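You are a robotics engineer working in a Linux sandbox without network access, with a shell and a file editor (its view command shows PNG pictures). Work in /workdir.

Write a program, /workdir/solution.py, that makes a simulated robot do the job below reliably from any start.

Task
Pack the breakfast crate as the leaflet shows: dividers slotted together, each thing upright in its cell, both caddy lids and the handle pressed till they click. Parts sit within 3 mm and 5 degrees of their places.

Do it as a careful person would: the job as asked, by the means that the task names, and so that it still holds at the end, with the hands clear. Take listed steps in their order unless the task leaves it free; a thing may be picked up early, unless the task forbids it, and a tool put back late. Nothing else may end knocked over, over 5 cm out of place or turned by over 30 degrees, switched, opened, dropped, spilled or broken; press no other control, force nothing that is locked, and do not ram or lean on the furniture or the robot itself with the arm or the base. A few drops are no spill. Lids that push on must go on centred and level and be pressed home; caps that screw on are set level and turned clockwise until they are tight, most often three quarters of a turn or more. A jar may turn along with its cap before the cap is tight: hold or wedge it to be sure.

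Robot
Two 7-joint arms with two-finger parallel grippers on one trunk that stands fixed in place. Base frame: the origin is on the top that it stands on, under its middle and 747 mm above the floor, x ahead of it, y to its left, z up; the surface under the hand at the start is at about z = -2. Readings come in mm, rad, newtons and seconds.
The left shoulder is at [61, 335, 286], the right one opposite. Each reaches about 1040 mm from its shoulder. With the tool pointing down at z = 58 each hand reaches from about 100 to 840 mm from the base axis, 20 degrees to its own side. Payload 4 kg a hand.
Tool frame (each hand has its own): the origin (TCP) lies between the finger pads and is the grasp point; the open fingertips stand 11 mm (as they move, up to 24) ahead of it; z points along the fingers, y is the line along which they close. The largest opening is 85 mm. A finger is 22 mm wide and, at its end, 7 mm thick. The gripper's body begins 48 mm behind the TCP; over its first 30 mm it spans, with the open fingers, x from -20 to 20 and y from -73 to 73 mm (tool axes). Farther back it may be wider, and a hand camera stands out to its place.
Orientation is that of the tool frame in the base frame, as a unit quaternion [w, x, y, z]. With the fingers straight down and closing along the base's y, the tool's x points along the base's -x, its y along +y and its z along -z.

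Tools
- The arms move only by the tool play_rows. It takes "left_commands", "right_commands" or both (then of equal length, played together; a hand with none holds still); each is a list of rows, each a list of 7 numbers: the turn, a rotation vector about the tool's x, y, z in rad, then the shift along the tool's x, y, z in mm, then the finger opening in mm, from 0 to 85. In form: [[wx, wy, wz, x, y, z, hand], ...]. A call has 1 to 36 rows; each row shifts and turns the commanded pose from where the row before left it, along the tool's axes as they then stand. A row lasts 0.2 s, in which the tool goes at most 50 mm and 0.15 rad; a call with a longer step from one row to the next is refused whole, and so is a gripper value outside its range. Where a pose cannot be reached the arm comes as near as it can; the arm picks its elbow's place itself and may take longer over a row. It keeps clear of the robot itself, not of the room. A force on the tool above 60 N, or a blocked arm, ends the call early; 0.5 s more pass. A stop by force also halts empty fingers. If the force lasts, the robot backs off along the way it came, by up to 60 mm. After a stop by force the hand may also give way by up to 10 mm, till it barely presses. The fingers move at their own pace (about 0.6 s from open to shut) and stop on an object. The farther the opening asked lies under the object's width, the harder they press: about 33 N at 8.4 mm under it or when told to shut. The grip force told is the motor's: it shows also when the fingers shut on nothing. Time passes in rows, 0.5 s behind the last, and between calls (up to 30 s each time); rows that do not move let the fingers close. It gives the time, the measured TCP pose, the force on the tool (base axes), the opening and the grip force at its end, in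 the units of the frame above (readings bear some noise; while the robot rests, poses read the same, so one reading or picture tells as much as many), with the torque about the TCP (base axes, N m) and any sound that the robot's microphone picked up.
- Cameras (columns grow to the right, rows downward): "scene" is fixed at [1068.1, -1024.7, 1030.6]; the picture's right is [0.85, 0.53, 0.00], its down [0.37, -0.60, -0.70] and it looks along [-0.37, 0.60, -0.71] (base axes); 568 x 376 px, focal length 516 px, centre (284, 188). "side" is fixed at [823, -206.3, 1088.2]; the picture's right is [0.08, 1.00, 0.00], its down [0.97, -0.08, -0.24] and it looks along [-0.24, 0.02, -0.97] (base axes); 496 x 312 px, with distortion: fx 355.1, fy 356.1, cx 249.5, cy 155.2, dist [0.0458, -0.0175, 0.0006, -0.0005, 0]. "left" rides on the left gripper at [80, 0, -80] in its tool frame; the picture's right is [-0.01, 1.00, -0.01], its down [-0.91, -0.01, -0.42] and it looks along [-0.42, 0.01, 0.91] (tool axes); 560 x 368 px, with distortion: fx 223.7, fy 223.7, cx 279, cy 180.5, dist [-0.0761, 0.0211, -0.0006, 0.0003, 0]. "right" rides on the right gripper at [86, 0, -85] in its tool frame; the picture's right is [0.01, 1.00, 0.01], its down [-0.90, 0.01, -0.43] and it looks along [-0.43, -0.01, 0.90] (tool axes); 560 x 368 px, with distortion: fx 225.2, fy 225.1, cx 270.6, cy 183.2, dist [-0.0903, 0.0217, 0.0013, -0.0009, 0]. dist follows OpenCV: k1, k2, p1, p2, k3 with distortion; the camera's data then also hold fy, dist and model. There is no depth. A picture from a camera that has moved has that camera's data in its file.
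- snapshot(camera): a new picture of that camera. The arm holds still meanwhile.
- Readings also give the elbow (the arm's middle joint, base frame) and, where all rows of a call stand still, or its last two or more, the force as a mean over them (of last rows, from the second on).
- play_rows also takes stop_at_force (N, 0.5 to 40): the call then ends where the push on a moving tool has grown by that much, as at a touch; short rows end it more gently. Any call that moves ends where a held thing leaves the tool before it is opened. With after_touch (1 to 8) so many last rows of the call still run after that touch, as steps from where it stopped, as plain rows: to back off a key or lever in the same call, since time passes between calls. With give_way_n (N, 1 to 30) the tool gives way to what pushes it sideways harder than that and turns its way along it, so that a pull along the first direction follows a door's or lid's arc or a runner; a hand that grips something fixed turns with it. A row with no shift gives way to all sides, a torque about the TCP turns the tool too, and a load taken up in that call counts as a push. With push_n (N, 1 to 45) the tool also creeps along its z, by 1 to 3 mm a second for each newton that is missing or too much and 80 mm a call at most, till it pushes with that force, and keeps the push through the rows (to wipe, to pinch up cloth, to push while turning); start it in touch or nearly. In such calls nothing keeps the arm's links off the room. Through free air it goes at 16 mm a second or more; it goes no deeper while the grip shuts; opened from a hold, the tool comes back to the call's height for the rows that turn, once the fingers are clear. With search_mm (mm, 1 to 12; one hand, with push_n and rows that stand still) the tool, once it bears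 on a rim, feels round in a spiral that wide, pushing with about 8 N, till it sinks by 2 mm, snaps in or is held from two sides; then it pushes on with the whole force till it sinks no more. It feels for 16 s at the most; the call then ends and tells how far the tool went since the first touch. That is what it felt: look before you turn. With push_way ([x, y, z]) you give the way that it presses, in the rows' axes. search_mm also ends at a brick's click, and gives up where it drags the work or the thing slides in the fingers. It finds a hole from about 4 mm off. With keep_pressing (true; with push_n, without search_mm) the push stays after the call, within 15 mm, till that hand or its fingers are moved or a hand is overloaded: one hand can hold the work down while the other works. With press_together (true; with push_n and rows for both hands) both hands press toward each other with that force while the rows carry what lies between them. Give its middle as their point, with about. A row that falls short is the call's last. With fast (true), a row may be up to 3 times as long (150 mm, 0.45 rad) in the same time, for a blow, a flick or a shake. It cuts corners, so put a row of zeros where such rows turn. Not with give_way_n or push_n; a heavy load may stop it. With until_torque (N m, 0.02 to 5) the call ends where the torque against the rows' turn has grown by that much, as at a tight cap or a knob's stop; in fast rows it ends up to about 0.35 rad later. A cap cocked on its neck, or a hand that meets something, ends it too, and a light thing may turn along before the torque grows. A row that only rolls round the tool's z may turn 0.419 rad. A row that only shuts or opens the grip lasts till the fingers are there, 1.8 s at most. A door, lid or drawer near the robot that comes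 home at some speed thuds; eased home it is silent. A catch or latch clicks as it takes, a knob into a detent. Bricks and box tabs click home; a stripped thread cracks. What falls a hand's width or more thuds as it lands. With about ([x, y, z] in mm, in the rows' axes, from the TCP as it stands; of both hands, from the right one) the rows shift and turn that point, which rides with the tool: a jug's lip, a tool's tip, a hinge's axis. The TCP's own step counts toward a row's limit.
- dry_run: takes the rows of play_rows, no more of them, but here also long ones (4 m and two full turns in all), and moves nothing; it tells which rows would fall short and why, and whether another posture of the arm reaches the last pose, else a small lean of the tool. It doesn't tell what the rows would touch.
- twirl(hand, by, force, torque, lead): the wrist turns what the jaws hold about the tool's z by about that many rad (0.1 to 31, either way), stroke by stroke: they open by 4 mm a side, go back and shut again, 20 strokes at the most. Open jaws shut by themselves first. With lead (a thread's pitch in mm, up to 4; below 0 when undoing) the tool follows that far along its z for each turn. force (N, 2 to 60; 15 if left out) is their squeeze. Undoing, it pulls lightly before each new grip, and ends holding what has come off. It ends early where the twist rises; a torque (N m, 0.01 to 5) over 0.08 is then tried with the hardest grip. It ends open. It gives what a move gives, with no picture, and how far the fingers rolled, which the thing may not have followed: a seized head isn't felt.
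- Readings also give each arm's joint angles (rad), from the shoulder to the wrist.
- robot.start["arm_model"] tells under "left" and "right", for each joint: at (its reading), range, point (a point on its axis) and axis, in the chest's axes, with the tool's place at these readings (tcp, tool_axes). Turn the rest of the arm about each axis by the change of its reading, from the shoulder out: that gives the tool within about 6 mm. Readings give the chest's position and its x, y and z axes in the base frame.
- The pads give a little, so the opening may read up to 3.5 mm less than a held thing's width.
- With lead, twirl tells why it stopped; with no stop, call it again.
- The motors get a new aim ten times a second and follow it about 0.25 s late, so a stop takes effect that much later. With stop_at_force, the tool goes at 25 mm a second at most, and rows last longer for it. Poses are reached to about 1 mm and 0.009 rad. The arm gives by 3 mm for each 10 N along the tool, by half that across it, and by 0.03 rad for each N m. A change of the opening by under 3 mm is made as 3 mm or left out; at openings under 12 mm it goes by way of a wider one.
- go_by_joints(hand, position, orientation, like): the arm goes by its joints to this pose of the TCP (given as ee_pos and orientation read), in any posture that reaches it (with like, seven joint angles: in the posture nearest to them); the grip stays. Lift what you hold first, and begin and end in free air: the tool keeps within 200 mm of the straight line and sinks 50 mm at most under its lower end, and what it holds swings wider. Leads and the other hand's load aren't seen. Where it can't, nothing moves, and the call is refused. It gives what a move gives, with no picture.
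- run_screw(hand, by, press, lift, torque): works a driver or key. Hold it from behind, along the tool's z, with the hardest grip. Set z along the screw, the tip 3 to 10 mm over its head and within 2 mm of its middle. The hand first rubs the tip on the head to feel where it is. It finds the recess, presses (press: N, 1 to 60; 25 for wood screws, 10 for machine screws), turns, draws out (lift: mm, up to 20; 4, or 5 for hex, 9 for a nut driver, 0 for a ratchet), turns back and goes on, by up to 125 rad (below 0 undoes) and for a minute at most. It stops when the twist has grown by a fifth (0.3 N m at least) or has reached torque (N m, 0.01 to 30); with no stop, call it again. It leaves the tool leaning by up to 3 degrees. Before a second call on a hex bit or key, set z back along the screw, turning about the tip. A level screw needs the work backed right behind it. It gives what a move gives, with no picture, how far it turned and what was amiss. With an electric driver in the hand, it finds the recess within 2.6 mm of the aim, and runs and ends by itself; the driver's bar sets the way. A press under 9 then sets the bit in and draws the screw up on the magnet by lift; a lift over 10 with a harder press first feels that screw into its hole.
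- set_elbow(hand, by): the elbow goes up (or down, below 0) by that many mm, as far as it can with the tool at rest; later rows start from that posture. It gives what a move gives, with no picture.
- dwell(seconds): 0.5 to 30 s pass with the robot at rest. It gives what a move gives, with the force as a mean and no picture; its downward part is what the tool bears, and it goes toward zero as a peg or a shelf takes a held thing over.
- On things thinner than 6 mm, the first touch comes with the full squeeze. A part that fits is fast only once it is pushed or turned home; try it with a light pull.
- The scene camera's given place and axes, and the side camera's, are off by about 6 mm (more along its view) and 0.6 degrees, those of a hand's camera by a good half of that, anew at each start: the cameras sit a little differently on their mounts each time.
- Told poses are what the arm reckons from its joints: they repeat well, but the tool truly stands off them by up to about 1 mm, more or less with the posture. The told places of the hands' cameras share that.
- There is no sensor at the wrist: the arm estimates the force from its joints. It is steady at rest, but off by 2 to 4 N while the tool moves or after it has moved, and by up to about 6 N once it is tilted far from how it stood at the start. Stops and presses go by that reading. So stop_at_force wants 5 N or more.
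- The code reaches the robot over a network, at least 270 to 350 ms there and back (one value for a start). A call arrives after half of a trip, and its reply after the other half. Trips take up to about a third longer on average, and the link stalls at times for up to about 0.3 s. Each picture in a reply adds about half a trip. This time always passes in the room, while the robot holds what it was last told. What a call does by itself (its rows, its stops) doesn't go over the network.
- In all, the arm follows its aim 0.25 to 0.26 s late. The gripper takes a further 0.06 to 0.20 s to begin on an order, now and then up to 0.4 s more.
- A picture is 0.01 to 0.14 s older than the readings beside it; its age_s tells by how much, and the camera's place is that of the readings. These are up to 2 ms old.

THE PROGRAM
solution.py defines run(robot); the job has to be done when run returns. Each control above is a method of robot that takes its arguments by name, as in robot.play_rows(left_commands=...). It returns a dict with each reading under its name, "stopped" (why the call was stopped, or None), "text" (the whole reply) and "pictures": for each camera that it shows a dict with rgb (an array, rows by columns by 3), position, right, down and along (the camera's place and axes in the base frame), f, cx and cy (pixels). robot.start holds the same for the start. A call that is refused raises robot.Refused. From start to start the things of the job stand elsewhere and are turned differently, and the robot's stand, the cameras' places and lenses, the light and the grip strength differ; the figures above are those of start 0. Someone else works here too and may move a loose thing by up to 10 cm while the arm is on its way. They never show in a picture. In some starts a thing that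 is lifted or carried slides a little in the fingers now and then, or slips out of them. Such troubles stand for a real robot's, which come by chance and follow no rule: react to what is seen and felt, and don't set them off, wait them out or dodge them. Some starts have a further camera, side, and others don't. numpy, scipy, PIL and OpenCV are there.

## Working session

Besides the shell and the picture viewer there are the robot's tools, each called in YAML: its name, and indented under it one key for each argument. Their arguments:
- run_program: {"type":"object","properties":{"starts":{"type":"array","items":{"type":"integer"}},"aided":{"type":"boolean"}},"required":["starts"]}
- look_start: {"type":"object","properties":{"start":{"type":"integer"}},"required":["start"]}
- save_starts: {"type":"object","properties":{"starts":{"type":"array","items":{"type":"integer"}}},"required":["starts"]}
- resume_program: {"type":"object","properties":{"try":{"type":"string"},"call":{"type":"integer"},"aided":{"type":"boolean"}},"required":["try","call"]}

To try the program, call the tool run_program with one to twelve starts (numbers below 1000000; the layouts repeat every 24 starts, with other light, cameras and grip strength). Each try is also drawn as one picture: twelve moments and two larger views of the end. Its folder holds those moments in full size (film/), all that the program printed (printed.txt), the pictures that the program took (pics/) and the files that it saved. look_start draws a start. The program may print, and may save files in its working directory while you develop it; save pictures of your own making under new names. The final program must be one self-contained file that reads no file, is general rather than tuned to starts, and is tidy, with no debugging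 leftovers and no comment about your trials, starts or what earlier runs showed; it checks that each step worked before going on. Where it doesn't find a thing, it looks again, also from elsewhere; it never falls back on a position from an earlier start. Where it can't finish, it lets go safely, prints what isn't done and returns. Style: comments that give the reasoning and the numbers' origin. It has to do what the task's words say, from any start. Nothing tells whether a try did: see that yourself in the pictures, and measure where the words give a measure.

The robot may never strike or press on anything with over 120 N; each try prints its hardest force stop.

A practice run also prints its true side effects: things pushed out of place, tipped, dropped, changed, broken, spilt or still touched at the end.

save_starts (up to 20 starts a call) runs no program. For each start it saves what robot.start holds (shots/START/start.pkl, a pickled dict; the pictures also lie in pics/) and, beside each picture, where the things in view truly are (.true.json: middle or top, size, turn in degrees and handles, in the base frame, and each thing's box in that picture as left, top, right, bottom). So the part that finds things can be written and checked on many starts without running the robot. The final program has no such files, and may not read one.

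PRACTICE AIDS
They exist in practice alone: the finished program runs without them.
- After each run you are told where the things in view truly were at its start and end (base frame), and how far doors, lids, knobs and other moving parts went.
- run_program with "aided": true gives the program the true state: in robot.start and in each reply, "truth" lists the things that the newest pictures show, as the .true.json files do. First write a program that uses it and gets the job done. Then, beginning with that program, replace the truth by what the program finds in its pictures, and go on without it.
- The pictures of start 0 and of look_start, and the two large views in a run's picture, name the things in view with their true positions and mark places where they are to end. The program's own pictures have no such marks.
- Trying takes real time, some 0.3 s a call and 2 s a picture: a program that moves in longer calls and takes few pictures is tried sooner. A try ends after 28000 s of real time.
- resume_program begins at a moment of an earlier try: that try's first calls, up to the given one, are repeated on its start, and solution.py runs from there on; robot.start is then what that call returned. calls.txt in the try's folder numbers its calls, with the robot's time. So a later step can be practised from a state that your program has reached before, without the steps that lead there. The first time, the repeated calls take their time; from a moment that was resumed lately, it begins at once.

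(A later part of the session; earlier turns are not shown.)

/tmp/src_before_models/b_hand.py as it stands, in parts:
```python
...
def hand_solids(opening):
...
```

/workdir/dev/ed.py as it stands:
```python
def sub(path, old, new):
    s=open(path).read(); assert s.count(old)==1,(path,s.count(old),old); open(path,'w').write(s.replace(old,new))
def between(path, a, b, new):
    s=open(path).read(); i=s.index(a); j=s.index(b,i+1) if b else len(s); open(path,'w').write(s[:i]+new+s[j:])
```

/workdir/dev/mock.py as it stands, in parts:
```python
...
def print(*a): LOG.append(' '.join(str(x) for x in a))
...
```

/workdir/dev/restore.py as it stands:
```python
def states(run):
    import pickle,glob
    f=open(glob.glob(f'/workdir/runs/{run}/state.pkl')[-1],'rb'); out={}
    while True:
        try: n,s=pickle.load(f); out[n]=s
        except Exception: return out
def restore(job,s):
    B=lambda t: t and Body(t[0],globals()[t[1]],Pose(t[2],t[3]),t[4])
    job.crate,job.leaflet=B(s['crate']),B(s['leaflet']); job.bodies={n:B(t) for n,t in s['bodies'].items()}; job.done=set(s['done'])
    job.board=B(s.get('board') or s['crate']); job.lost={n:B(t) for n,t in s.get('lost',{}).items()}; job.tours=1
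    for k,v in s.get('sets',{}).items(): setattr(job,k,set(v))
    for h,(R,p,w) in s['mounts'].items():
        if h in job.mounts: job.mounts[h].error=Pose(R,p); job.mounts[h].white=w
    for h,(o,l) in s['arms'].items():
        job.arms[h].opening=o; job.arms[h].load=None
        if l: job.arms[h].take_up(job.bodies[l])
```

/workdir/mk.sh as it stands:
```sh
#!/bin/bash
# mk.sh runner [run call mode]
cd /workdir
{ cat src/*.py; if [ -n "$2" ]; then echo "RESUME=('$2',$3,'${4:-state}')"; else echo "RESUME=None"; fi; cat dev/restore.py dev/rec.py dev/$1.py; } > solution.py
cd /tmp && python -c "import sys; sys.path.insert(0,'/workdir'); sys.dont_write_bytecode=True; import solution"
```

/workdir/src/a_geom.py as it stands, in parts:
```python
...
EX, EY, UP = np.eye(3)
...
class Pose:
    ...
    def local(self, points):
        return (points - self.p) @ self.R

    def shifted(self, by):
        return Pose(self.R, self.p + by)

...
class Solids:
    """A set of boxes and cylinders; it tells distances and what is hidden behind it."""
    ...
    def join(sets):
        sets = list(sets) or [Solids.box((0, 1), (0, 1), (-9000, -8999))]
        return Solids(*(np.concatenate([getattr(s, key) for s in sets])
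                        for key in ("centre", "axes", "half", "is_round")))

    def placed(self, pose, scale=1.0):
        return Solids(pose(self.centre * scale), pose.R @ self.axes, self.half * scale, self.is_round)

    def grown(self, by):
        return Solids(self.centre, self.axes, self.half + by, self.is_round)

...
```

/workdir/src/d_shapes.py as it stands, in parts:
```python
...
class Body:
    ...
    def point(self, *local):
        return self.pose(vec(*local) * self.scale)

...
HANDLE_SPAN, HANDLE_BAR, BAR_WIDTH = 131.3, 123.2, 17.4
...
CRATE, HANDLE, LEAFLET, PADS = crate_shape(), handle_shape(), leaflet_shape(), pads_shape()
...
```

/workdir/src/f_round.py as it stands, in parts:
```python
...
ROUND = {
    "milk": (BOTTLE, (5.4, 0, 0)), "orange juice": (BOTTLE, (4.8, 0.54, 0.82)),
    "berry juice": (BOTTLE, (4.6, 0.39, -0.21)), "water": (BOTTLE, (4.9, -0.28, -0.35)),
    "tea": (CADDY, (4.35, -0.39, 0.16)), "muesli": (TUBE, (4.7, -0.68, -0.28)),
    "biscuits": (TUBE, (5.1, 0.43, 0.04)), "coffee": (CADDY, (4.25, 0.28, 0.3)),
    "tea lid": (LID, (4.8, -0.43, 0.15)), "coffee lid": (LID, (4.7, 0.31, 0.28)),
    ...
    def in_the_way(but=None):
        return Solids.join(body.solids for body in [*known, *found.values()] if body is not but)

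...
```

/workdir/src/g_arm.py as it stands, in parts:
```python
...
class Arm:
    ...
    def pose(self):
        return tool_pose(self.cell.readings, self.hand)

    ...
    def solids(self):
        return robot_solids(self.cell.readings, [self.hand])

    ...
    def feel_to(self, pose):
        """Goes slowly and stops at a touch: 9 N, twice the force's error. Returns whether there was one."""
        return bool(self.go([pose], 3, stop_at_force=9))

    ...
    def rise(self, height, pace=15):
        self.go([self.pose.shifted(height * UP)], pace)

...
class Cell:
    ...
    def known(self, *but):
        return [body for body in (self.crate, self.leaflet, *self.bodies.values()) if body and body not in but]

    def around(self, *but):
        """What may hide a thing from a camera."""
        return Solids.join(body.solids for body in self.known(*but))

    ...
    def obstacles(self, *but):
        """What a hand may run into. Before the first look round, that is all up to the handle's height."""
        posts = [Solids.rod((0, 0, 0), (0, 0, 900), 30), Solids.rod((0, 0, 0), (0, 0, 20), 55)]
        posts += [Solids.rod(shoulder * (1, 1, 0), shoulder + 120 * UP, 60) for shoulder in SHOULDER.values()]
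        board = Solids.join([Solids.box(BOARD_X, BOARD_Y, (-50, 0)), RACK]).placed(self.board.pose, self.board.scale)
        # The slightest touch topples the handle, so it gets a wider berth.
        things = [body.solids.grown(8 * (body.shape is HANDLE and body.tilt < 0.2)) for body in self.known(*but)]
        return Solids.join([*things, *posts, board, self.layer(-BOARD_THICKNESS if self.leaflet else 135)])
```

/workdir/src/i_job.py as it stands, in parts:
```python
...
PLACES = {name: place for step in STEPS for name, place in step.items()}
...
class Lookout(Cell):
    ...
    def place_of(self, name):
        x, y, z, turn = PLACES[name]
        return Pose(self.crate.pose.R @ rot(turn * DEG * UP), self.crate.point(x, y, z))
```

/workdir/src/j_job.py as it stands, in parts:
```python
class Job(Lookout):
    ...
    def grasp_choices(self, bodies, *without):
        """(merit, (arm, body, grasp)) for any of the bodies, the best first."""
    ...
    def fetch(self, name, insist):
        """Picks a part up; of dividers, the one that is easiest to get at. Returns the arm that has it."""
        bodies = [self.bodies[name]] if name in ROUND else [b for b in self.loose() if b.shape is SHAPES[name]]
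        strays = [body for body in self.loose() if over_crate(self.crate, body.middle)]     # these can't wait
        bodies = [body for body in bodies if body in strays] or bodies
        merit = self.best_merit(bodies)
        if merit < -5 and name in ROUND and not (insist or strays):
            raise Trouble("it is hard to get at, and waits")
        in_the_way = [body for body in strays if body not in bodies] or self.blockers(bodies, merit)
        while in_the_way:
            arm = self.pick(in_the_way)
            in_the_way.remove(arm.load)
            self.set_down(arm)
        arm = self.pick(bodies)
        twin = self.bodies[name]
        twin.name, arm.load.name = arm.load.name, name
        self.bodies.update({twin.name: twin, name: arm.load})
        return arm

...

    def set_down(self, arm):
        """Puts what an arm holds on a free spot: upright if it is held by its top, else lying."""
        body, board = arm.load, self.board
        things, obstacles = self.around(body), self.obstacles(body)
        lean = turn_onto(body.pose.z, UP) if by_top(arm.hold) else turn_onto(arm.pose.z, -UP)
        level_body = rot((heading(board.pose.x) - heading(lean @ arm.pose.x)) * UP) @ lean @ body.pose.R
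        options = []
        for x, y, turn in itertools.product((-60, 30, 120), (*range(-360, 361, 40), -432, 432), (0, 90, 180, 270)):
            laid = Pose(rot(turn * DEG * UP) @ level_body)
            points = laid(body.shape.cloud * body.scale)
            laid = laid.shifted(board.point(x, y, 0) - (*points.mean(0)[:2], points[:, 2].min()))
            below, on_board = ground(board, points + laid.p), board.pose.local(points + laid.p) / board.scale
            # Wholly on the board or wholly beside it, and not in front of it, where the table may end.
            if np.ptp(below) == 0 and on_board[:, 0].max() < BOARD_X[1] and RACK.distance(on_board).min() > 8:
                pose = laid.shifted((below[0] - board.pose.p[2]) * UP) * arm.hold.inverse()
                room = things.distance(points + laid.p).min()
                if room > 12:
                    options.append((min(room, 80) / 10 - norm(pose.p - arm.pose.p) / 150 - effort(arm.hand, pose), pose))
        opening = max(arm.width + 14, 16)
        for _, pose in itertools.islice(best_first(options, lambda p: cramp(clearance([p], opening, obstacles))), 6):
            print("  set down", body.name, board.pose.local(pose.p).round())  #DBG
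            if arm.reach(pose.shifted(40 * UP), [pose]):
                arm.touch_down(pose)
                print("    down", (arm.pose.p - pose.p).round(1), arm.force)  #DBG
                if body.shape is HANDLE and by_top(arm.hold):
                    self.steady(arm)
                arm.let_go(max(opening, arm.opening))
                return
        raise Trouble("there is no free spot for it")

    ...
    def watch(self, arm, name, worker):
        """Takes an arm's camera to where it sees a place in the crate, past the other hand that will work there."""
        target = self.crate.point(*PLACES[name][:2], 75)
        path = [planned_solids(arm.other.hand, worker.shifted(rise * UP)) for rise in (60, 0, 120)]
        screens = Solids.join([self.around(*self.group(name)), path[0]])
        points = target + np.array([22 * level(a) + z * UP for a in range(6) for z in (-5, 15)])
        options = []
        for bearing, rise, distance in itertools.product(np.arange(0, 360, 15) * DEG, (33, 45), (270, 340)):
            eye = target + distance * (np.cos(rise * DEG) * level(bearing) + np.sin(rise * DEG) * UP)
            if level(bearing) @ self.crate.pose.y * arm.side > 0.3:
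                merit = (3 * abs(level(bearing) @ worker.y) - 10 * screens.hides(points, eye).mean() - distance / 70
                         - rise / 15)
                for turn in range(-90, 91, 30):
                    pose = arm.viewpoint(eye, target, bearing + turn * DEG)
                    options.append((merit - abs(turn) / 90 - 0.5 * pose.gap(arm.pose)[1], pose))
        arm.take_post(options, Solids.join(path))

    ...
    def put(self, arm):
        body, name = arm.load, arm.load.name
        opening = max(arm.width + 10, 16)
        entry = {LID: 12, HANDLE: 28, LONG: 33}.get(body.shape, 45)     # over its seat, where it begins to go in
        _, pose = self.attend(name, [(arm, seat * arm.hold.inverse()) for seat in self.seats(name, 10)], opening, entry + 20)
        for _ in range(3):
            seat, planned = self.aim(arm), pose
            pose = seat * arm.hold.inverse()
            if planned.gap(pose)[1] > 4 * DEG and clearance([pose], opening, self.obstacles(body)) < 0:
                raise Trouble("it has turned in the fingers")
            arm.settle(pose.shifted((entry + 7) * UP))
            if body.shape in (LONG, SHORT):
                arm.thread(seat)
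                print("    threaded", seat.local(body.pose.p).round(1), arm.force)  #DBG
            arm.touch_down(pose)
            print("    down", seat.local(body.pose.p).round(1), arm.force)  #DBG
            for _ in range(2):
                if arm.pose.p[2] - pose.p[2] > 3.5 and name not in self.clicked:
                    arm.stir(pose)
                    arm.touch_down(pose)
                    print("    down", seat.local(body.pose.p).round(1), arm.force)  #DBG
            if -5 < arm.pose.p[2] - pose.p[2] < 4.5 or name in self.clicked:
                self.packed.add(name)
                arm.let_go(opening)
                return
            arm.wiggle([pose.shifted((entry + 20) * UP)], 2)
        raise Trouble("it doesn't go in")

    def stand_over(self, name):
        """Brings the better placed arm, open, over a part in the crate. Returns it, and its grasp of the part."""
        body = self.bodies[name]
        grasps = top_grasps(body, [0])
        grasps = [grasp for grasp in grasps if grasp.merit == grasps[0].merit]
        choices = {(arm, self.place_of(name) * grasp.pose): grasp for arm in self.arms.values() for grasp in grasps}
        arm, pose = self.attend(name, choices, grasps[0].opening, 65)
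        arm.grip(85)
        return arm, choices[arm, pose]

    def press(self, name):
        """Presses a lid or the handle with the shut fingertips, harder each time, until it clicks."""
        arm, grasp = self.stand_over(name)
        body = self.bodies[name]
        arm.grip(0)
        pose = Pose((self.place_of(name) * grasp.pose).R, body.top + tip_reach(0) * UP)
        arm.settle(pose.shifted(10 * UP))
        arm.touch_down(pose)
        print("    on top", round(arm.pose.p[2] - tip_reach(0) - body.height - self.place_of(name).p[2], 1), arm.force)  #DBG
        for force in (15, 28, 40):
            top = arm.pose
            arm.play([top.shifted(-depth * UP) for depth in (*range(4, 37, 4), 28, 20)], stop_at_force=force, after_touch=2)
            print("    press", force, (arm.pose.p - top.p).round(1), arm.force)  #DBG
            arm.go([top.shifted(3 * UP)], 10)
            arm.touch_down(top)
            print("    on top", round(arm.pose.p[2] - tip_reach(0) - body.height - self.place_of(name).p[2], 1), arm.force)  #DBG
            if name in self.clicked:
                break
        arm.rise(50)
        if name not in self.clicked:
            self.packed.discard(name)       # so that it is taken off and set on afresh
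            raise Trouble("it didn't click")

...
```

View /workdir/v/a.png

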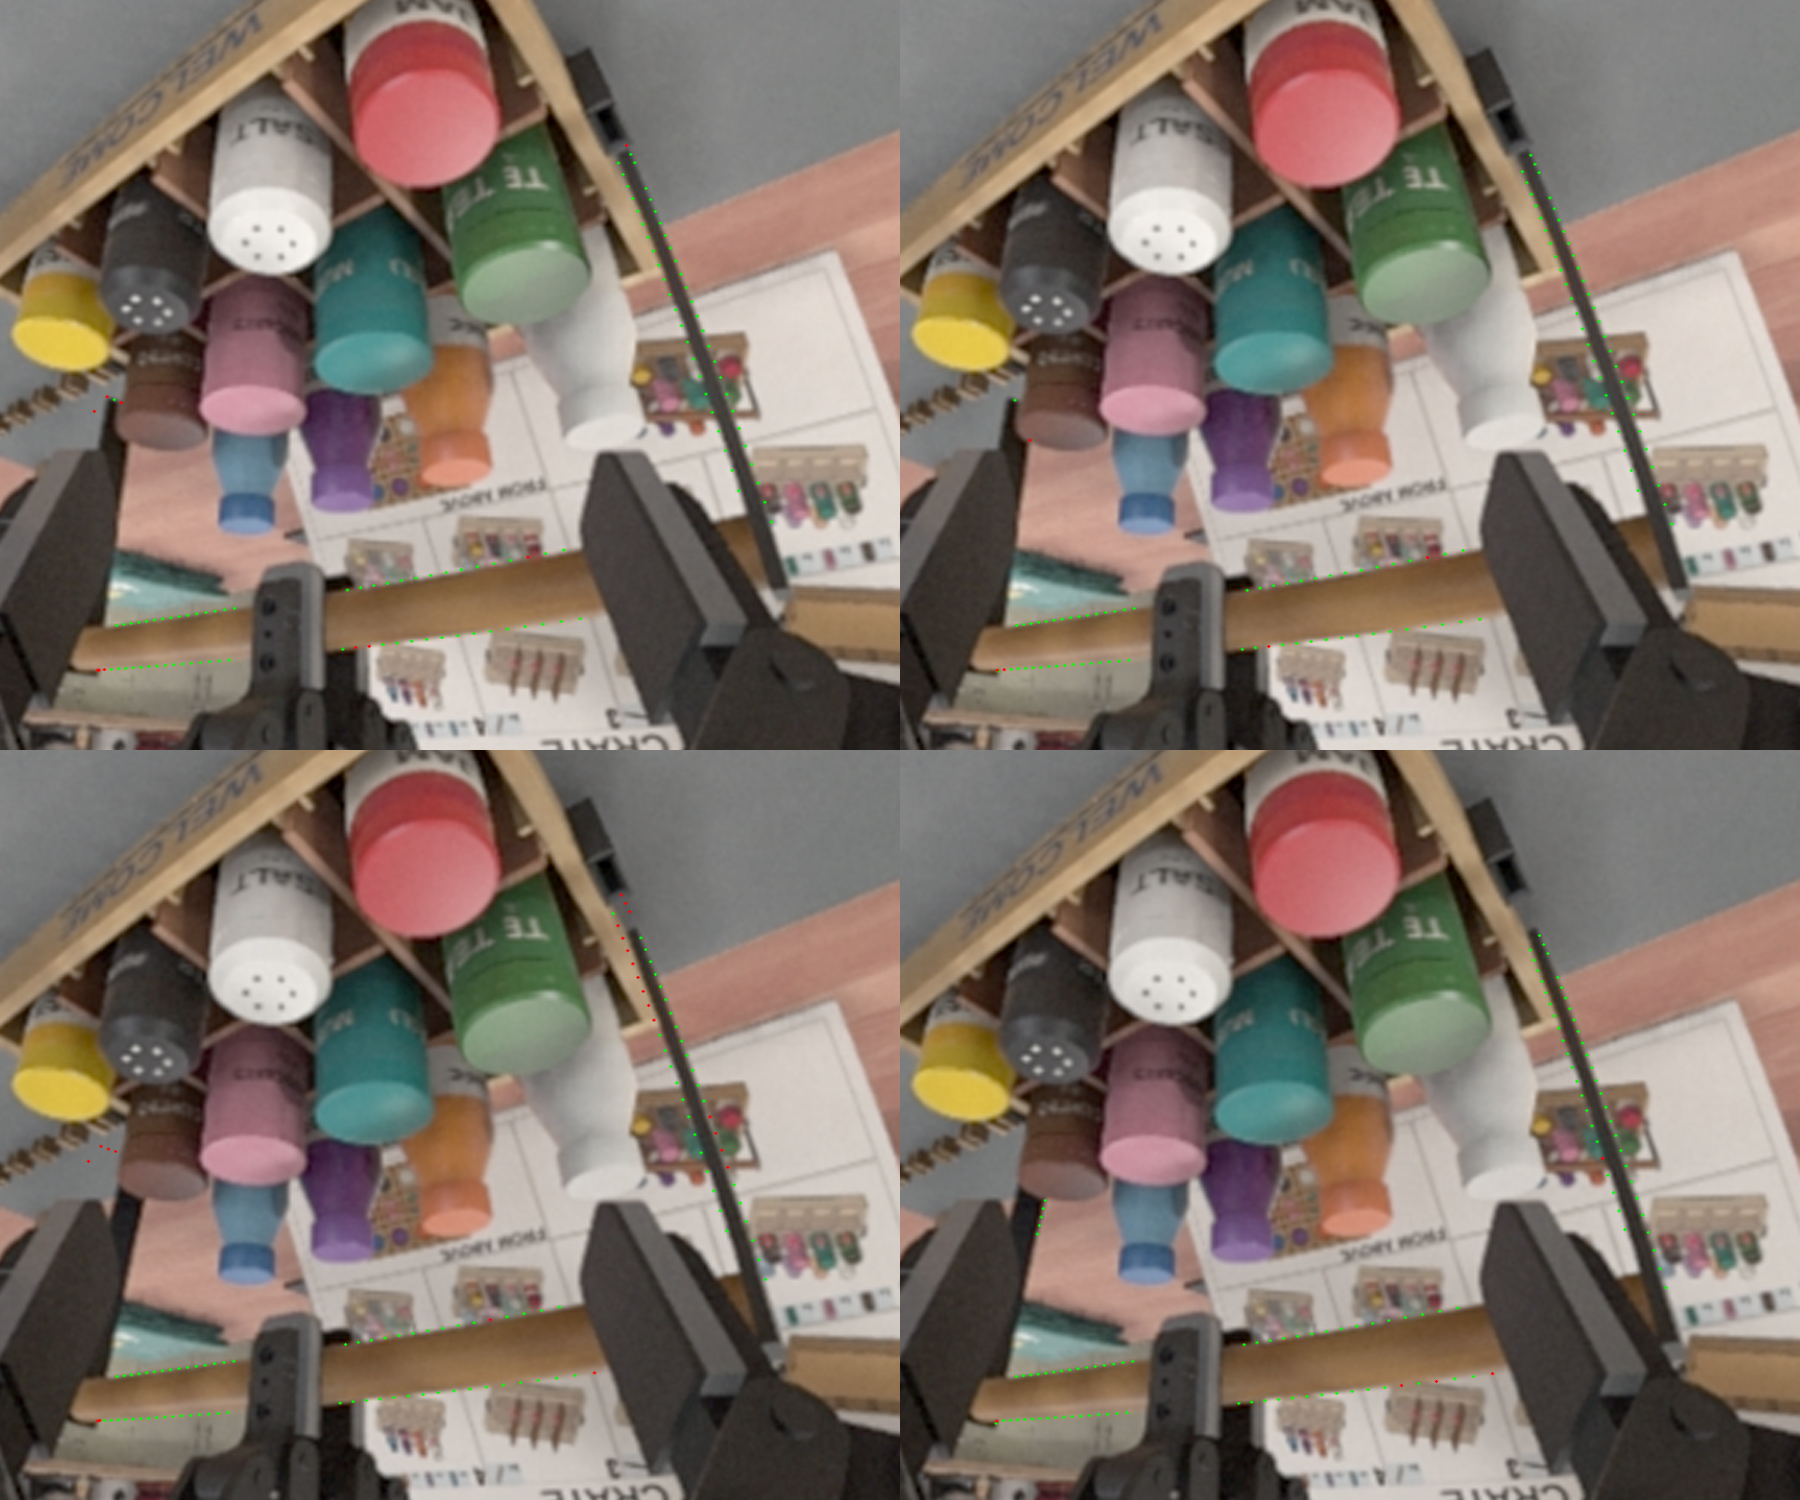

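```bash
cd /workdir && cat src/b_hand.py src/h_grasp.py
```

```text
# ----------------------------------------------------------------------------------------------
# The hand's shape, in the tool frame. Finger and palm are from the robot's description; linkage,
# camera and wrist were measured in pictures that one hand took of the other.
# ----------------------------------------------------------------------------------------------

def tip_reach(opening):
    """How far the fingertips stand ahead of the TCP: they swing on 57.5 mm links, 11 (open) to 24 mm."""
    return np.sqrt(57.5 ** 2 - (opening / 2 - 5.5) ** 2) - 33


def hand_solids(opening):
    w, tip = opening / 2, tip_reach(opening)
    parts = [Solids.box((-20, 20), (-22, 22), (-75, -48)),
             Solids.box((-22, 22), (-44, 44), (-102, -68)),
             Solids.rod((0, 0, -100), (0, 0, -200), 39),
             Solids.box((37, 72), (-5, 5), (-127, -100)),
             Solids.box((66, 107), (-15, 15), (-119, -80)),
             Solids.box((30, 84), (-47, 47), (-174, -136))]
    for side in (-1, 1):
        parts += [Solids.box((-11, 11), (side * w, side * (w + 7.5)), (tip - 38, tip)),
                  Solids.box((-8, 8), (side * w, side * (w + 12.5)), (tip - 40, tip - 6)),
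                  Solids.box((-14, 14), (side * (w + 2), side * (w + 17)), (tip - 52, tip - 37)),
                  Solids.box((-14, 14), (side * (w + 2), side * (w + 31)), (tip - 58, tip - 43))]
        for width, (y0, z0), (y1, z1) in ((19.5, (13, -77), (w + 7.5, tip - 45)),
                                          (14, (57 + w / 8, -62 - w * 0.6), (w + 25.5, tip - 51))):
            a, b = vec(0, side * y0, z0), vec(0, side * y1, z1)
            link = Solids.box((-width, width), (-6, 6), (-5, norm(b - a) + 4))
            parts.append(link.placed(Pose(turn_onto(UP, unit(b - a)), a)))
    return Solids.join(parts)


# The arm as shoulder, elbow and wrist; lengths and joint ranges are those of the robot's arm model.
SHOULDER = {"left": vec(61, 335, 286), "right": vec(61, -335, 286)}
UPPER_ARM, FOREARM, WRIST_TO_TCP = 421, 314, 310
HANDS = tuple(SHOULDER)
MID_REACH = Pose(p=(480, 0, 0))


PATCH = 16


@functools.cache
def hand_cloud(opening):
    """Points on the hand, and how far each is to stay off things: the farther from the tips, the more.

    For speed they are sorted into patches: also given are the patches' middles, and each point's patch.
    """
    solids = hand_solids(opening)
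    fingers = solids.centre[:, 2] > tip_reach(opening) - 30
    points = np.vstack([solids.only(fingers).surface(3.5), solids.only(~fingers).surface(12)])
    margins = np.r_[np.clip((-points[:, 2] - 10) / 15, 0, 6), 50, 55, 70, 80]
    points = np.vstack([points, [(0, 0, -z) for z in np.linspace(220, WRIST_TO_TCP, 4)]])
    middles = best_apart(points, 1 + margins, PATCH, len(points), 0)
    return points, margins, middles, norm(points[:, None] - points[middles]).argmin(1)


def clearance(poses, opening, obstacles, cargo=()):
    """The least room that the hand, and points that it carries, have at these poses; 40 mm at the most."""
    points, margins, middles, patch = hand_cloud(round(opening))
    room = 40.0
    for pose in poses:
        near = obstacles.near(pose((20, 0, -120)), 320)
        rough = near.distances(pose(points[middles])) - margins[middles]
        room = rough.min(initial=room)
        close = rough < room + PATCH
        if close.any():
            some = close.any(0)[patch]
            room = (near.only(close.any(1)).distance(pose(points[some])) - margins[some]).min(initial=room)
        if len(cargo):
            room = near.near(pose(cargo[::20]), room + 60).distance(pose(cargo)).min(initial=room)
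    return room


def tool_pose(readings, hand):
    w, x, y, z = readings[hand + "_orientation"]
    return Pose(Rotation.from_quat([x, y, z, w]).as_matrix(), readings[hand + "_ee_pos"])


def arm_solids(hand, tool, elbow, opening):
    shoulder, wrist = SHOULDER[hand], tool((0, 0, -WRIST_TO_TCP))
    return Solids.join([hand_solids(np.clip(opening, 0, 85)).placed(tool),
                        Solids.rod(tool((0, 0, -200)), tool((0, 0, -WRIST_TO_TCP - 45)), 55),
                        Solids.rod(wrist, elbow, 55), Solids.rod(elbow, shoulder, 60),
                        Solids.rod(shoulder * (1, 1, 0), shoulder + 50 * UP, 55)])


def robot_solids(readings, hands=HANDS):
    return Solids.join(arm_solids(hand, tool_pose(readings, hand), vec(*readings[hand + "_elbow"]),
                                  readings[hand + "_gripper_width"]) for hand in hands)




# ----------------------------------------------------------------------------------------------
# Grasps
# ----------------------------------------------------------------------------------------------

class Grasp:
    """A tool pose in a body's frame, with the width held, the opening on the way in, and a merit (0 at best)."""

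    def __init__(self, tips, way, yaw, width, opening, merit):
        self.pose = Pose(tool_axes(way, yaw), tips - way * tip_reach(width))
        self.width, self.opening, self.merit = width, opening, merit
        self.rub = 0.0      # how much deeper it is aimed, so that the closing tips are sure to sweep the table


def top_grasps(body, pitches=(0, -12, 12, -24, 24)):
    """Grasps from above, with which a thing can go into its place.

    The hand may lean in the plane of its pads, which leaves the thing upright: 12 degrees add 64 mm to its reach.
    """
    shape, scale, yaws = body.shape, body.scale, (0, np.pi)
    if shape is HANDLE:
        width, kinds = BAR_WIDTH * scale, [(0, 26, 45, 0)]     # place along the part, depth, opening, merit
    elif shape in (LONG, SHORT):
        # A deep grip near the middle holds best; between close neighbours a narrow, shallow one has to do.
        width, kinds = 4 * scale, [(x * scale, depth, opening, -abs(x) / 30 + (depth - 24) / 6 + 1 - 16 / opening)
                                   for x in ((0, -30, 30, -60, 60) if shape is LONG else (0, -55, 55))
                                   for depth in (24, 5.2) for opening in (16, 11, 8)]
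    else:
        # As deep as leaves the fingertips above the dividers, and for a lid above the table.
        depth = {BOTTLE: 18, TUBE: 25, CADDY: 24, JAR: 17, SHAKER: 23, LID: 11.5}[shape]
        width, yaws = 2 * scale * shape.radius_at(shape.height - np.arange(depth - 4)).max(), np.arange(0, 360, 15) * DEG
        kinds = [(0, depth * scale, width + spare, 1.3 - 24 / spare) for spare in (9, 18)]
    return [Grasp(vec(x, 0, body.height - depth + 0.1 * abs(pitch)),
                  np.sin(pitch * DEG) * level(yaw) - np.cos(pitch * DEG) * UP, yaw, width, opening, merit - abs(pitch) / 8)
            for x, depth, opening, merit in kinds for pitch in pitches for yaw in yaws]


def side_grasps(body):
    """Grasps across a round thing that leave its top 40 mm free for the other hand."""
    grasps = []
    for z, pitch, around in itertools.product(np.arange(13, min(body.height - 42, 62), 8), (-35, -18, 0, 18, 35),
                                              np.arange(-45, 46, 15)):
        out = level(heading(body.pose.R[2]) + around * DEG)
        way = -np.cos(pitch * DEG) * out - np.sin(pitch * DEG) * UP
        width = 2 * body.scale * body.shape.radius_at(z / body.scale)
        merit = -abs(z - 0.4 * body.height) / 20 - abs(pitch) / 20 - abs(around) / 15
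        grasps += [Grasp(z * UP + past * way, way, heading(out) + yaw, width, width + spare, merit + 1.2 - 24 / spare)
                   for yaw in (0, np.pi) for past, spare in ((13, 20), (13, 10), (5, 6))]
    return grasps


def end_grasps(body):
    """Grasps toward one end of a fallen divider or handle, which leave its middle free for the other hand."""
    if body.shape is HANDLE:    # each kind: the roll round the part's length, the width held, the tips' way past the axle
        axle, ends, kinds = HANDLE_BAR, (70, 95), [(roll, BAR_WIDTH, past) for roll in range(45, 316, 15) for past in (7.5, 18)]
    else:
        axle, ends, kinds = DIVIDER_HEIGHT / 2, (54, 76), [(180, 4, 2), *itertools.product((90, 270), [44], (1.8, 7))]
    grasps = []
    for (roll, width, past), end, side, pitch, yaw, spare in itertools.product(
            kinds, ends, (-1, 1), (0, -15, 15), (0, np.pi), (6, 18)):
        way = np.sin(pitch * DEG) * EX - np.cos(pitch * DEG) * UP
        grasp = Grasp(vec(side * end, 0, 0.1 * abs(pitch) - past), way, yaw, width * body.scale, width * body.scale + spare,
                      past / 6 - end / 25 - abs(pitch) / 8 - 18 / spare)
        grasp.pose = Pose(rot(roll * DEG * EX), axle * body.scale * UP) * grasp.pose
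        grasp.rub = 2.5 * (past < 2)
        grasps.append(grasp)
    return [grasp for grasp in grasps + top_grasps(body) if (body.pose * grasp.pose).z[2] < -0.5]


def grasps_of(body):
    return (top_grasps if body.tilt < 30 * DEG else side_grasps if body.name in ROUND else end_grasps)(body)


def by_top(hold):
    return hold.z[2] < -0.8


def room_for(pose, opening, width, obstacles):
    """The room that the fingers have on their way in to a grasp and as they close."""
    room = clearance([pose], width, obstacles)
    return room if room < -6 else min(room, clearance([backed(pose, back) for back in (0, 15, 60)], opening, obstacles))


def cramp(room):
    """What a lack of room takes off a grasp's merit. Places are known to about 1 mm, so below that it is steep."""
    return 10 * max(0.8 - room, 0) + 0.4 * max(8 - room, 0) if room > -6 else np.inf


def effort(hand, pose):
    """What an awkward posture takes off a merit."""
    worst = max(strain(hand, pose), strain(hand, backed(pose, 70)))
    return 8 * worst ** 2 + 0.4 * abs(posture(hand, pose)[3]) if worst < 1 else np.inf


def meeting_axes(give, take):
    """Turns of a body at which two hands, with these poses in its frame, come from either side and from above."""
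    across = unit(give.z - take.z)
    down = unit(give.z + take.z - 0.01 * give.x)
    own = np.array([across, unit(cross(down, across)), unit(cross(across, cross(down, across)))])
    return [rot(bearing * DEG * UP) @ rot(tilt * DEG * EX) @ rot(slope * DEG * EY) @ FLIP @ own
            for bearing in range(0, 360, 15) for tilt in (-40, -20, 0, 20, 40) for slope in (-15, 0, 15)]
```

```bash
cd /workdir && for d in runs/01[789]_* runs/025_* runs/035_*; do echo -n "$(basename $d): "; awk '/^[0-9]+ handle [0-9]/{p=1} p&&/ down /{gsub(/[][]/,"");printf "%s ", $5} p&&/ on top/{printf "T%s ", $4} p&&/snap/{printf "snap "} /packed handle/{p=0}' $d/log.txt; echo; done | cut -c1-120
```

```text
017_start111: 0.3 T0.4 snap T-0.4 
017_start112: 0.4 T1.3 snap T-0.2 
017_start113: 0.6 T1.2 snap T0.0 
017_start114: 0.1 T1.0 snap T0.2 
017_start115: 
017_start116: 0.6 T1.4 snap T0.2 
017_start117: 0.7 T0.5 snap T-0.4 
017_start118: 0.9 T0.9 snap T0.0 
017_start119: 0.4 T0.7 snap T0.1 
018_start115: -0. T1.5 snap T0.5 
018_start120: 0.5 T0.2 snap T-0.6 
018_start121: 23.2 -0.3 T0.6 snap T-0.3 
018_start122: 25.4 25.1 25. 27. 26.6 26.5 25.9 25.9 25.5 22.5 22.1 21.9 1.4 T0.8 snap T-0.4 
018_start123: 
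018_start124: 0.4 T1.1 snap T0.1 
018_start125: snap 3.3 
018_start126: 1.4 T1.0 snap T0.1 
019_start127: 0.3 T0.2 snap T-0.7 
019_start128: 
019_start129: 
019_start130: -0.4 T0.7 snap T-0.5 
019_start131: 0.5 T0.1 snap T-1.0 
019_start132: 1. T0.4 snap T-0.6 
019_start133: 0.9 T0.8 snap T-0.2 
019_start134: 1.1 T0.4 snap T-1.1 
025_start135: 
025_start136: 1.7 T0.7 snap T-0.5 
025_start137: 0.4 T-0.3 snap T-1.3 
025_start138: 1.3 T0.3 snap T-0.9 
025_start139: 0.9 T0.1 snap T-0.9 
025_start140: 1. T0.2 snap T-1.1 
025_start141: 1. T0.1 snap T-0.9 
025_start142: 1.2 T0.7 snap T-0.2 
025_start143: 0.8 T0.4 snap T-1.0 
025_start144: 22.3 -0.4 T0.2 snap T-0.8 
035_start145: -0.3 T0.4 snap T-0.6 
035_start146: 0.2 T0.8 snap T-0.2 
035_start147: 0.9 T0.2 snap T-0.6 
035_start148: 0.4 T0.3 snap T-0.9 
035_start149: -1. T-0.3 snap T-1.3 
035_start150: 
035_start151: 0.3 T0.8 snap T-0.8 
035_start152: 0.8 T-0.4 snap T-1.3 
035_start153: 26.6 26.5 26.4 -2.2 T-17.9 T-34.2 T-48.1 T-47.9 2.2 T0.4 snap T-0.6 
035_start154: 0.7 T-0.0 snap T-1.0 
```

```bash
cd /workdir && PYTHONPATH=dev python - <<'EOF'
from ed import *
J='src/j_job.py'
sub(J,'''        target = self.crate.point(*PLACES[name][:2], 75)
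''','''        target, aside = self.crate.point(*PLACES[name][:2], 75), 0.3
        if name == "handle":    # its roll in the fingers shows only where a leg is seen at a slant, not on edge
            target, aside = self.crate.point(0, arm.side * HANDLE_SPAN, 110), 0.6
''')
sub(J,"arm.side > 0.3:","arm.side > aside:")
sub(J,'''            if -5 < arm.pose.p[2] - pose.p[2] < 4.5 or name in self.clicked:
''','''            if body.shape is HANDLE and arm.pose.p[2] - pose.p[2] < 4.5:
                arm.feel_to(pose.shifted(-10 * UP))     # legs that are beside their sockets sink on to the board
                print("    firm", seat.local(body.pose.p).round(1), arm.force)  #DBG
            if -6 < arm.pose.p[2] - pose.p[2] < 4.5 or name in self.clicked:
''')
sub(J,'''        choices = {(arm, self.place_of(name)''','''        if "handle" in self.packed and name in ROUND and PLACES[name][0] == 0:
            for grasp in grasps:    # astride the bar, with the palm (48 mm behind the TCP) 6 mm over it
                grasp.pose.p[2] = body.pose.local(self.bodies["handle"].top)[2] - 42
        choices = {(arm, self.place_of(name)''')
sub(J,'''        for force in (15, 28, 40):
            top = arm.pose
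''','''        for force in (15, 28, 40):
            top = arm.pose
            if name in self.clicked or abs(top.p[2] - pose.p[2]) > 5:   # then it is cocked, or no longer there
                break
''')
sub(J,'''            if name in self.clicked:
                break
        arm.rise(50)''','''        arm.rise(50)''')
sub('src/g_arm.py','''        # The slightest touch topples the handle, so it gets a wider berth.
        things = [body.solids.grown(8 * (body.shape is HANDLE and body.tilt < 0.2)) for body in self.known(*but)]
''','''        # The slightest touch topples the handle where it stands loose, so it gets a wider berth.
        things = [body.solids.grown(8 * (body.shape is HANDLE and body.tilt < 0.2 and "handle" not in self.packed))
                  for body in self.known(*but)]
''')
EOF
cd dev; OMP_NUM_THREADS=1 python see.py 035_start150 all 1.3 2 90-103 | tail -3; cat ../src/a_geom.py | sed -n 60,208p
```

```text
def turn_onto(a, b):
    """The smallest rotation that takes the direction a onto b."""
    axis = cross(a, b)
    if norm(axis) < 1e-9:
        axis = cross(a, EX if abs(a[0]) < 0.9 else EY)
    return rot(unit(axis) * angle_between(a, b))


def best_apart(points, scores, spacing, most, least):
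    """Indices of the best points, no two of them closer than `spacing`."""
    order = np.argsort(-scores)[:np.count_nonzero(scores > least)]
    chosen = []
    while len(order) and len(chosen) < most:
        chosen.append(order[0])
        order = order[norm(points[order] - points[order[0]]) > spacing]
    return chosen


class Pose:
    """A rigid placement: axes R (as columns) and origin p."""

    def __init__(self, R=np.eye(3), p=(0, 0, 0)):
        self.R, self.p = R, np.array(p, float)

    def __call__(self, points):
        return np.asarray(points, float) @ self.R.T + self.p

    def __mul__(self, other):
        return Pose(self.R @ other.R, self(other.p))

    def inverse(self):
        return Pose(self.R.T, -self.p @ self.R)

    def local(self, points):
        return (points - self.p) @ self.R

    def shifted(self, by):
        return Pose(self.R, self.p + by)

    def turned(self, R, about):
        return Pose(R @ self.R, about + R @ (self.p - about))

    def toward(self, other, share):
        return Pose(self.R @ rot(share * rotvec(self.R.T @ other.R)), self.p + share * (other.p - self.p))

    def gap(self, other):
        """Distance and angle to another pose."""
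        return norm(other.p - self.p), np.arccos(np.clip((np.sum(self.R * other.R) - 1) / 2, -1, 1))

    @property
    def x(self):
        return self.R[:, 0]

    @property
    def y(self):
        return self.R[:, 1]

    @property
    def z(self):
        return self.R[:, 2]


def backed(pose, distance):
    return pose.shifted(-distance * pose.z)


class Solids:
    """A set of boxes and cylinders; it tells distances and what is hidden behind it."""

    def __init__(self, centre, axes, half, is_round):
        self.centre, self.axes, self.half, self.is_round = centre, axes, half, is_round

    @staticmethod
    def box(x, y, z):
        spans = np.array([x, y, z], float)
        return Solids(spans.mean(1)[None], np.eye(3)[None], np.ptp(spans, axis=1)[None] / 2, np.array([False]))

    @staticmethod
    def rod(a, b, radius):
        a, b = np.asarray(a, float), np.asarray(b, float)
        return Solids((a + b)[None] / 2, turn_onto(UP, unit(b - a))[None],
                      vec(radius, radius, norm(b - a) / 2)[None], np.array([True]))

    @staticmethod
    def join(sets):
        sets = list(sets) or [Solids.box((0, 1), (0, 1), (-9000, -8999))]
        return Solids(*(np.concatenate([getattr(s, key) for s in sets])
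                        for key in ("centre", "axes", "half", "is_round")))

    def placed(self, pose, scale=1.0):
        return Solids(pose(self.centre * scale), pose.R @ self.axes, self.half * scale, self.is_round)

    def grown(self, by):
        return Solids(self.centre, self.axes, self.half + by, self.is_round)

    def only(self, keep):
        return Solids(self.centre[keep], self.axes[keep], self.half[keep], self.is_round[keep])

    def surface(self, pitch):
        """Points all over the solids' surfaces."""
        clouds = []
        for centre, axes, half, is_round in zip(self.centre, self.axes, self.half, self.is_round):
            cube = np.array(list(itertools.product(*(np.linspace(-1, 1, 2 + int(2 * h / pitch)) for h in half))))
            cube = cube[np.abs(cube).max(1) == 1]
            if is_round:
                cube[:, :2] = unit(cube[:, :2]) * np.abs(cube[:, :2]).max(1, keepdims=True)
            clouds.append(centre + (cube * half) @ axes.T)
        return np.concatenate(clouds)

    def _local(self, points):
        """The points in each solid's axes: three arrays, solids by points."""
        rows = self.axes.transpose(2, 0, 1)
        return (rows @ points.T - (rows * self.centre).sum(-1)[..., None]).astype(np.float32)

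    def distances(self, points):
        """Signed distances, solids by points."""
        x, y, z = np.abs(self._local(points))
        half = self.half.astype(np.float32)
        r = self.is_round
        x[r], y[r] = np.hypot(x[r], y[r]), -1e4
        x, y, z = x - half[:, :1], y - half[:, 1:2], z - half[:, 2:]
        outside = np.sqrt(np.maximum(x, 0) ** 2 + np.maximum(y, 0) ** 2 + np.maximum(z, 0) ** 2)
        return outside + np.minimum(np.maximum(np.maximum(x, y), z), 0)

    def distance(self, points):
        return self.distances(np.atleast_2d(points)).min(0, initial=1e4)

    def near(self, points, reach):
        return self.only(self.distances(np.atleast_2d(points)).min(1) < reach)

    def hides(self, points, eye, grow=0.0):
        """For each point: does its line of sight from the eye cross a solid (grown by so much)?"""
        if not len(points) or not len(self.half):
            return np.zeros(len(points), bool)
        start = self._local(points)
        way = self._local(eye[None]) - start
        way[np.abs(way) < 1e-6] = 1e-6
        half = np.maximum(self.half + grow, 0.01).T[..., None].astype(np.float32)
        middle, spread = -start / way, half / np.abs(way)
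        r = self.is_round
        run = way[0, r] ** 2 + way[1, r] ** 2
        nearest = -(start[0, r] * way[0, r] + start[1, r] * way[1, r]) / run
        inside = half[0, r] ** 2 - (start[0, r] * way[1, r] - start[1, r] * way[0, r]) ** 2 / run
        middle[:2, r] = nearest
        spread[:2, r] = np.sign(inside) * np.sqrt(np.abs(inside) / run)
        return (np.maximum((middle - spread).max(0), 0) < np.minimum((middle + spread).min(0), 1)).any(0)
```

View /workdir/v/a.png

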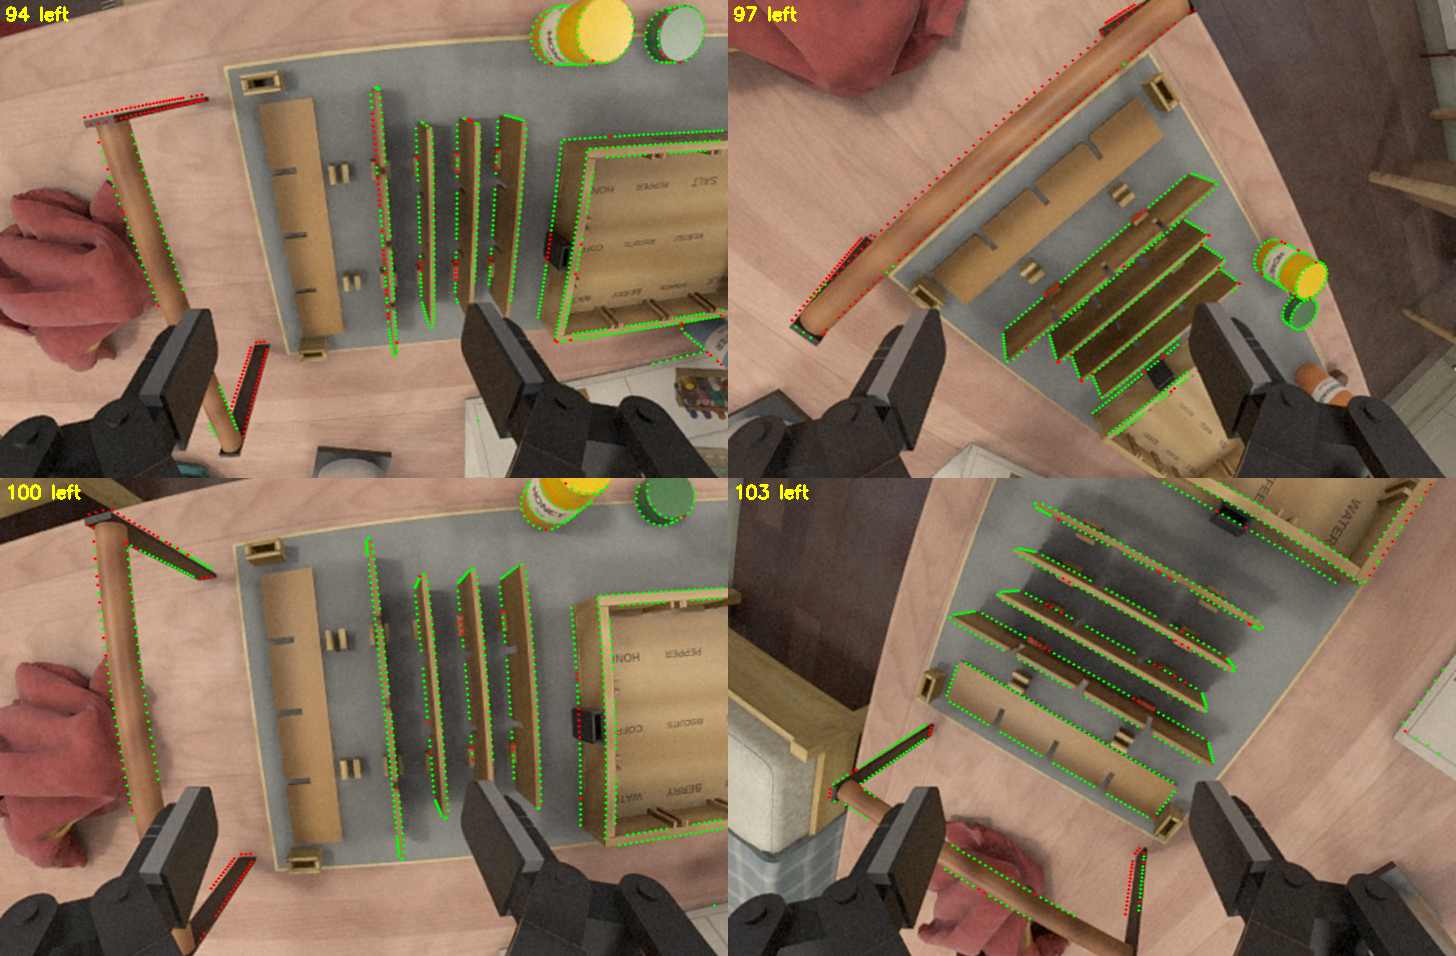

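```bash
cd /workdir && PYTHONPATH=dev python - <<'EOF'
from ed import *
J='src/j_job.py'
sub(J,'''            in_the_way.remove(arm.load)
            self.set_down(arm)
''','''            choices = itertools.islice(self.grasp_choices(bodies, *in_the_way), 1)
            in_the_way.remove(arm.load)
            self.set_down(arm, *(hand_solids(85).placed(body.pose * grasp.pose) for _, (_, body, grasp) in choices))
''')
sub(J,"    def set_down(self, arm):","    def set_down(self, arm, *keep_off):")
sub(J,"things, obstacles = self.around(body), self.obstacles(body)","things, obstacles = Solids.join([self.around(body), *keep_off]), self.obstacles(body)")
EOF
cat dev/rec.py dev/run2.py dev/run3.py
```

```text
import pickle as _pk, time as _tm, traceback as _tb, re as _re
np.set_printoptions(suppress=True, linewidth=170, legacy='1.25')
class Rec:
    """dev wrapper: records every call"""
    def __init__(s,r):
        s.old=[]
        if RESUME:
            f=open(f'/workdir/runs/{RESUME[0]}/rec.pkl','rb'); s.old=[_pk.load(f) for _ in range(RESUME[1]+1)]
        s._r=r; s.start=s.old[0][2] if RESUME else r.start; s.Refused=r.Refused; s._f=open('rec.pkl','wb'); s.n=0; s.t0=_tm.time(); s.inside=0
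        _pk.dump(('start',{},s.start),s._f); Rec.last=s
    def __getattr__(s,name):
        def f(**kw):
            t=_tm.time()
            try:
                if s.n+1<len(s.old): assert s.old[s.n+1][0]==name; out=s.old[s.n+1][2]
                else: out=getattr(s._r,name)(**kw)
            except s.Refused as e:
                s.n+=1; _pk.dump((name,kw,{'text':str(e)}),s._f); print('      # REFUSED',name,str(e)[:200]); raise
            finally: s.inside+=_tm.time()-t
            s.n+=1
            _pk.dump((name,kw,out),s._f); s._f.flush()
            if name not in ('snapshot','dry_run'):
                odd=[l for l in out['text'].split('\n') if l.strip() and not _re.match(r'(clock|left_|right_|chest|left joints|right joints)',l)]
                t=' / '.join(odd).replace('the force on the tool changed by as much as was asked','touch').replace("; the commanded pose now lies on the row's line, as far along as the tool got",'')
                if t: print('      #',t[:300])
            return out
        return f
_log=open('log.txt','w'); _print=print
def print(*a,**k): _print(getattr(getattr(Rec,'last',None),'n',''),*a,**k,file=_log,flush=True)
def _state(job):
    SHN={id(globals()[k]):k for k in 'BOTTLE TUBE CADDY JAR SHAKER LID CRATE HANDLE LEAFLET LONG SHORT'.split()}
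    B=lambda b: b and (b.name,SHN[id(b.shape)],b.pose.R,b.pose.p,b.scale)
    return dict(board=B(job.board),lost={n:B(b) for n,b in job.lost.items()},sets={k:set(getattr(job,k,())) for k in ('packed','clicked','vouched')},crate=B(job.crate),leaflet=B(job.leaflet),bodies={n:B(b) for n,b in job.bodies.items()},done=set(getattr(job,'done',())),
        mounts={h:(m.error.R,m.error.p,m.white) for h,m in job.mounts.items()},arms={h:(a.opening,a.load and a.load.name) for h,a in job.arms.items()})
_sf=open('state.pkl','wb')
def _wrap(name):
    old=getattr(Cell,name)
    def new(self,*a,**k):
        _pk.dump((Rec.last.n,_state(self)),_sf); _sf.flush()
        return old(self,*a,**k)
    setattr(Cell,name,new)
_wrap('call'); _wrap('snapshot')

def _begin(robot):
    job=Job(robot)
    if RESUME and RESUME[2]=='state':
        for r in robot.old[1:]:
            _pk.dump(r,robot._f); robot.n+=1
            if 'left_ee_pos' in r[2]: job.readings=r[2]
        S=states(RESUME[0]); restore(job,S[min([k for k in S if k>=RESUME[1]] or [max(S)])])
    else: job.survey()
    return job
def run(robot):
    """dev only: drops bars on purpose during the first lift, to practise the recovery"""
    robot=Rec(robot)
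    try:
        job=_begin(robot)
        rng=np.random.default_rng(int(job.crate.pose.p[0]*100))
        todo={('long divider %d'%rng.integers(1,3)),('short divider %d'%rng.integers(1,4)),'handle'}
        old=job.fetch
        def fetch(name,insist):
            arm=old(name,insist)
            if name in todo:
                todo.remove(name); b=arm.load; big=rng.random()<.3
                roll=rng.choice([-1,1])*rng.uniform(8,15 if name=='handle' else 25); yaw=rng.uniform(-6,6)*(1+2*big)
                arm.go([arm.pose.turned(rot(yaw*DEG*UP)@rot(roll*DEG*b.pose.x),arm.pose.p).shifted(vec(*rng.uniform(-8,8,2)*(1+3*big),10*big))],10,stop_at_force=12)
                print('DROP',b.name,round(roll),round(yaw)); arm.load=None; arm.grip(60); arm.go([backed(arm.pose,40)],15); job.lose(b); raise Trouble('dropped on purpose')
            return arm
        job.fetch=fetch
        job.work(STEPS[0]); job.work(STEPS[1]); job.done|=set(ROUND); job.work(STEPS[-1])
        _print('undone',[n for n in PLACES if n not in job.done][:4])
    except Exception: print(_tb.format_exc()); _print('error')
def run(robot):
    """dev only: lets parts go over the crate on purpose, to practise the recovery"""
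    robot=Rec(robot)
    try:
        job=_begin(robot)
        rng=np.random.default_rng(int(job.crate.pose.p[0]*100)+SEED)
        todo={n for n in DROPS if rng.random()<SHARE}
        old=job.put
        def put(arm):
            b=arm.load
            if b.name in todo:
                todo.remove(b.name)
                entry = {LID: 12, HANDLE: 28, LONG: 33}.get(b.shape, 45)
                _, pose = job.attend(b.name, [(arm, seat * arm.hold.inverse()) for seat in job.seats(b.name, 10)], max(arm.width+10,16), entry + 20)
                how='above'
                if rng.random()<ASIDE:
                    arm.other.park()
                    for _ in range(5):
                        d=job.crate.point(rng.uniform(-60,60),rng.uniform(-90,90),rng.uniform(110,140))-b.pose.p
                        if b.name not in ROUND: d[:2]*=.4
                        if arm.travel(arm.pose.shifted(d)): how='aside'; break
                else: arm.go([arm.pose.turned(rot(rng.normal(0,3)*DEG*arm.pose.y),arm.pose.p).shifted(vec(*rng.normal(0,1.5,2),-10))],10,stop_at_force=12)
                print('DROP',b.name,how,job.crate.pose.local(b.pose.p).round()); arm.load=None; arm.grip(arm.width+14); job.lose(b); raise Trouble('dropped on purpose')
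            return old(arm)
        job.put=put
        def tour(): raise Trouble('not in sight')
        job.tour=tour
        for step in STEPS:
            for n in step:
                if n not in job.done:
                    job.work([n])
                    if n not in job.done: _print('undone',n)
            if not todo: break
    except Exception: print(_tb.format_exc()); _print('error')
SEED,SHARE,ASIDE,DROPS=1,1,0,['tea lid','coffee lid','handle']
```

```bash
cd /workdir && ./mk.sh run1 035_start153 764 state
```

```text
(no output)
```

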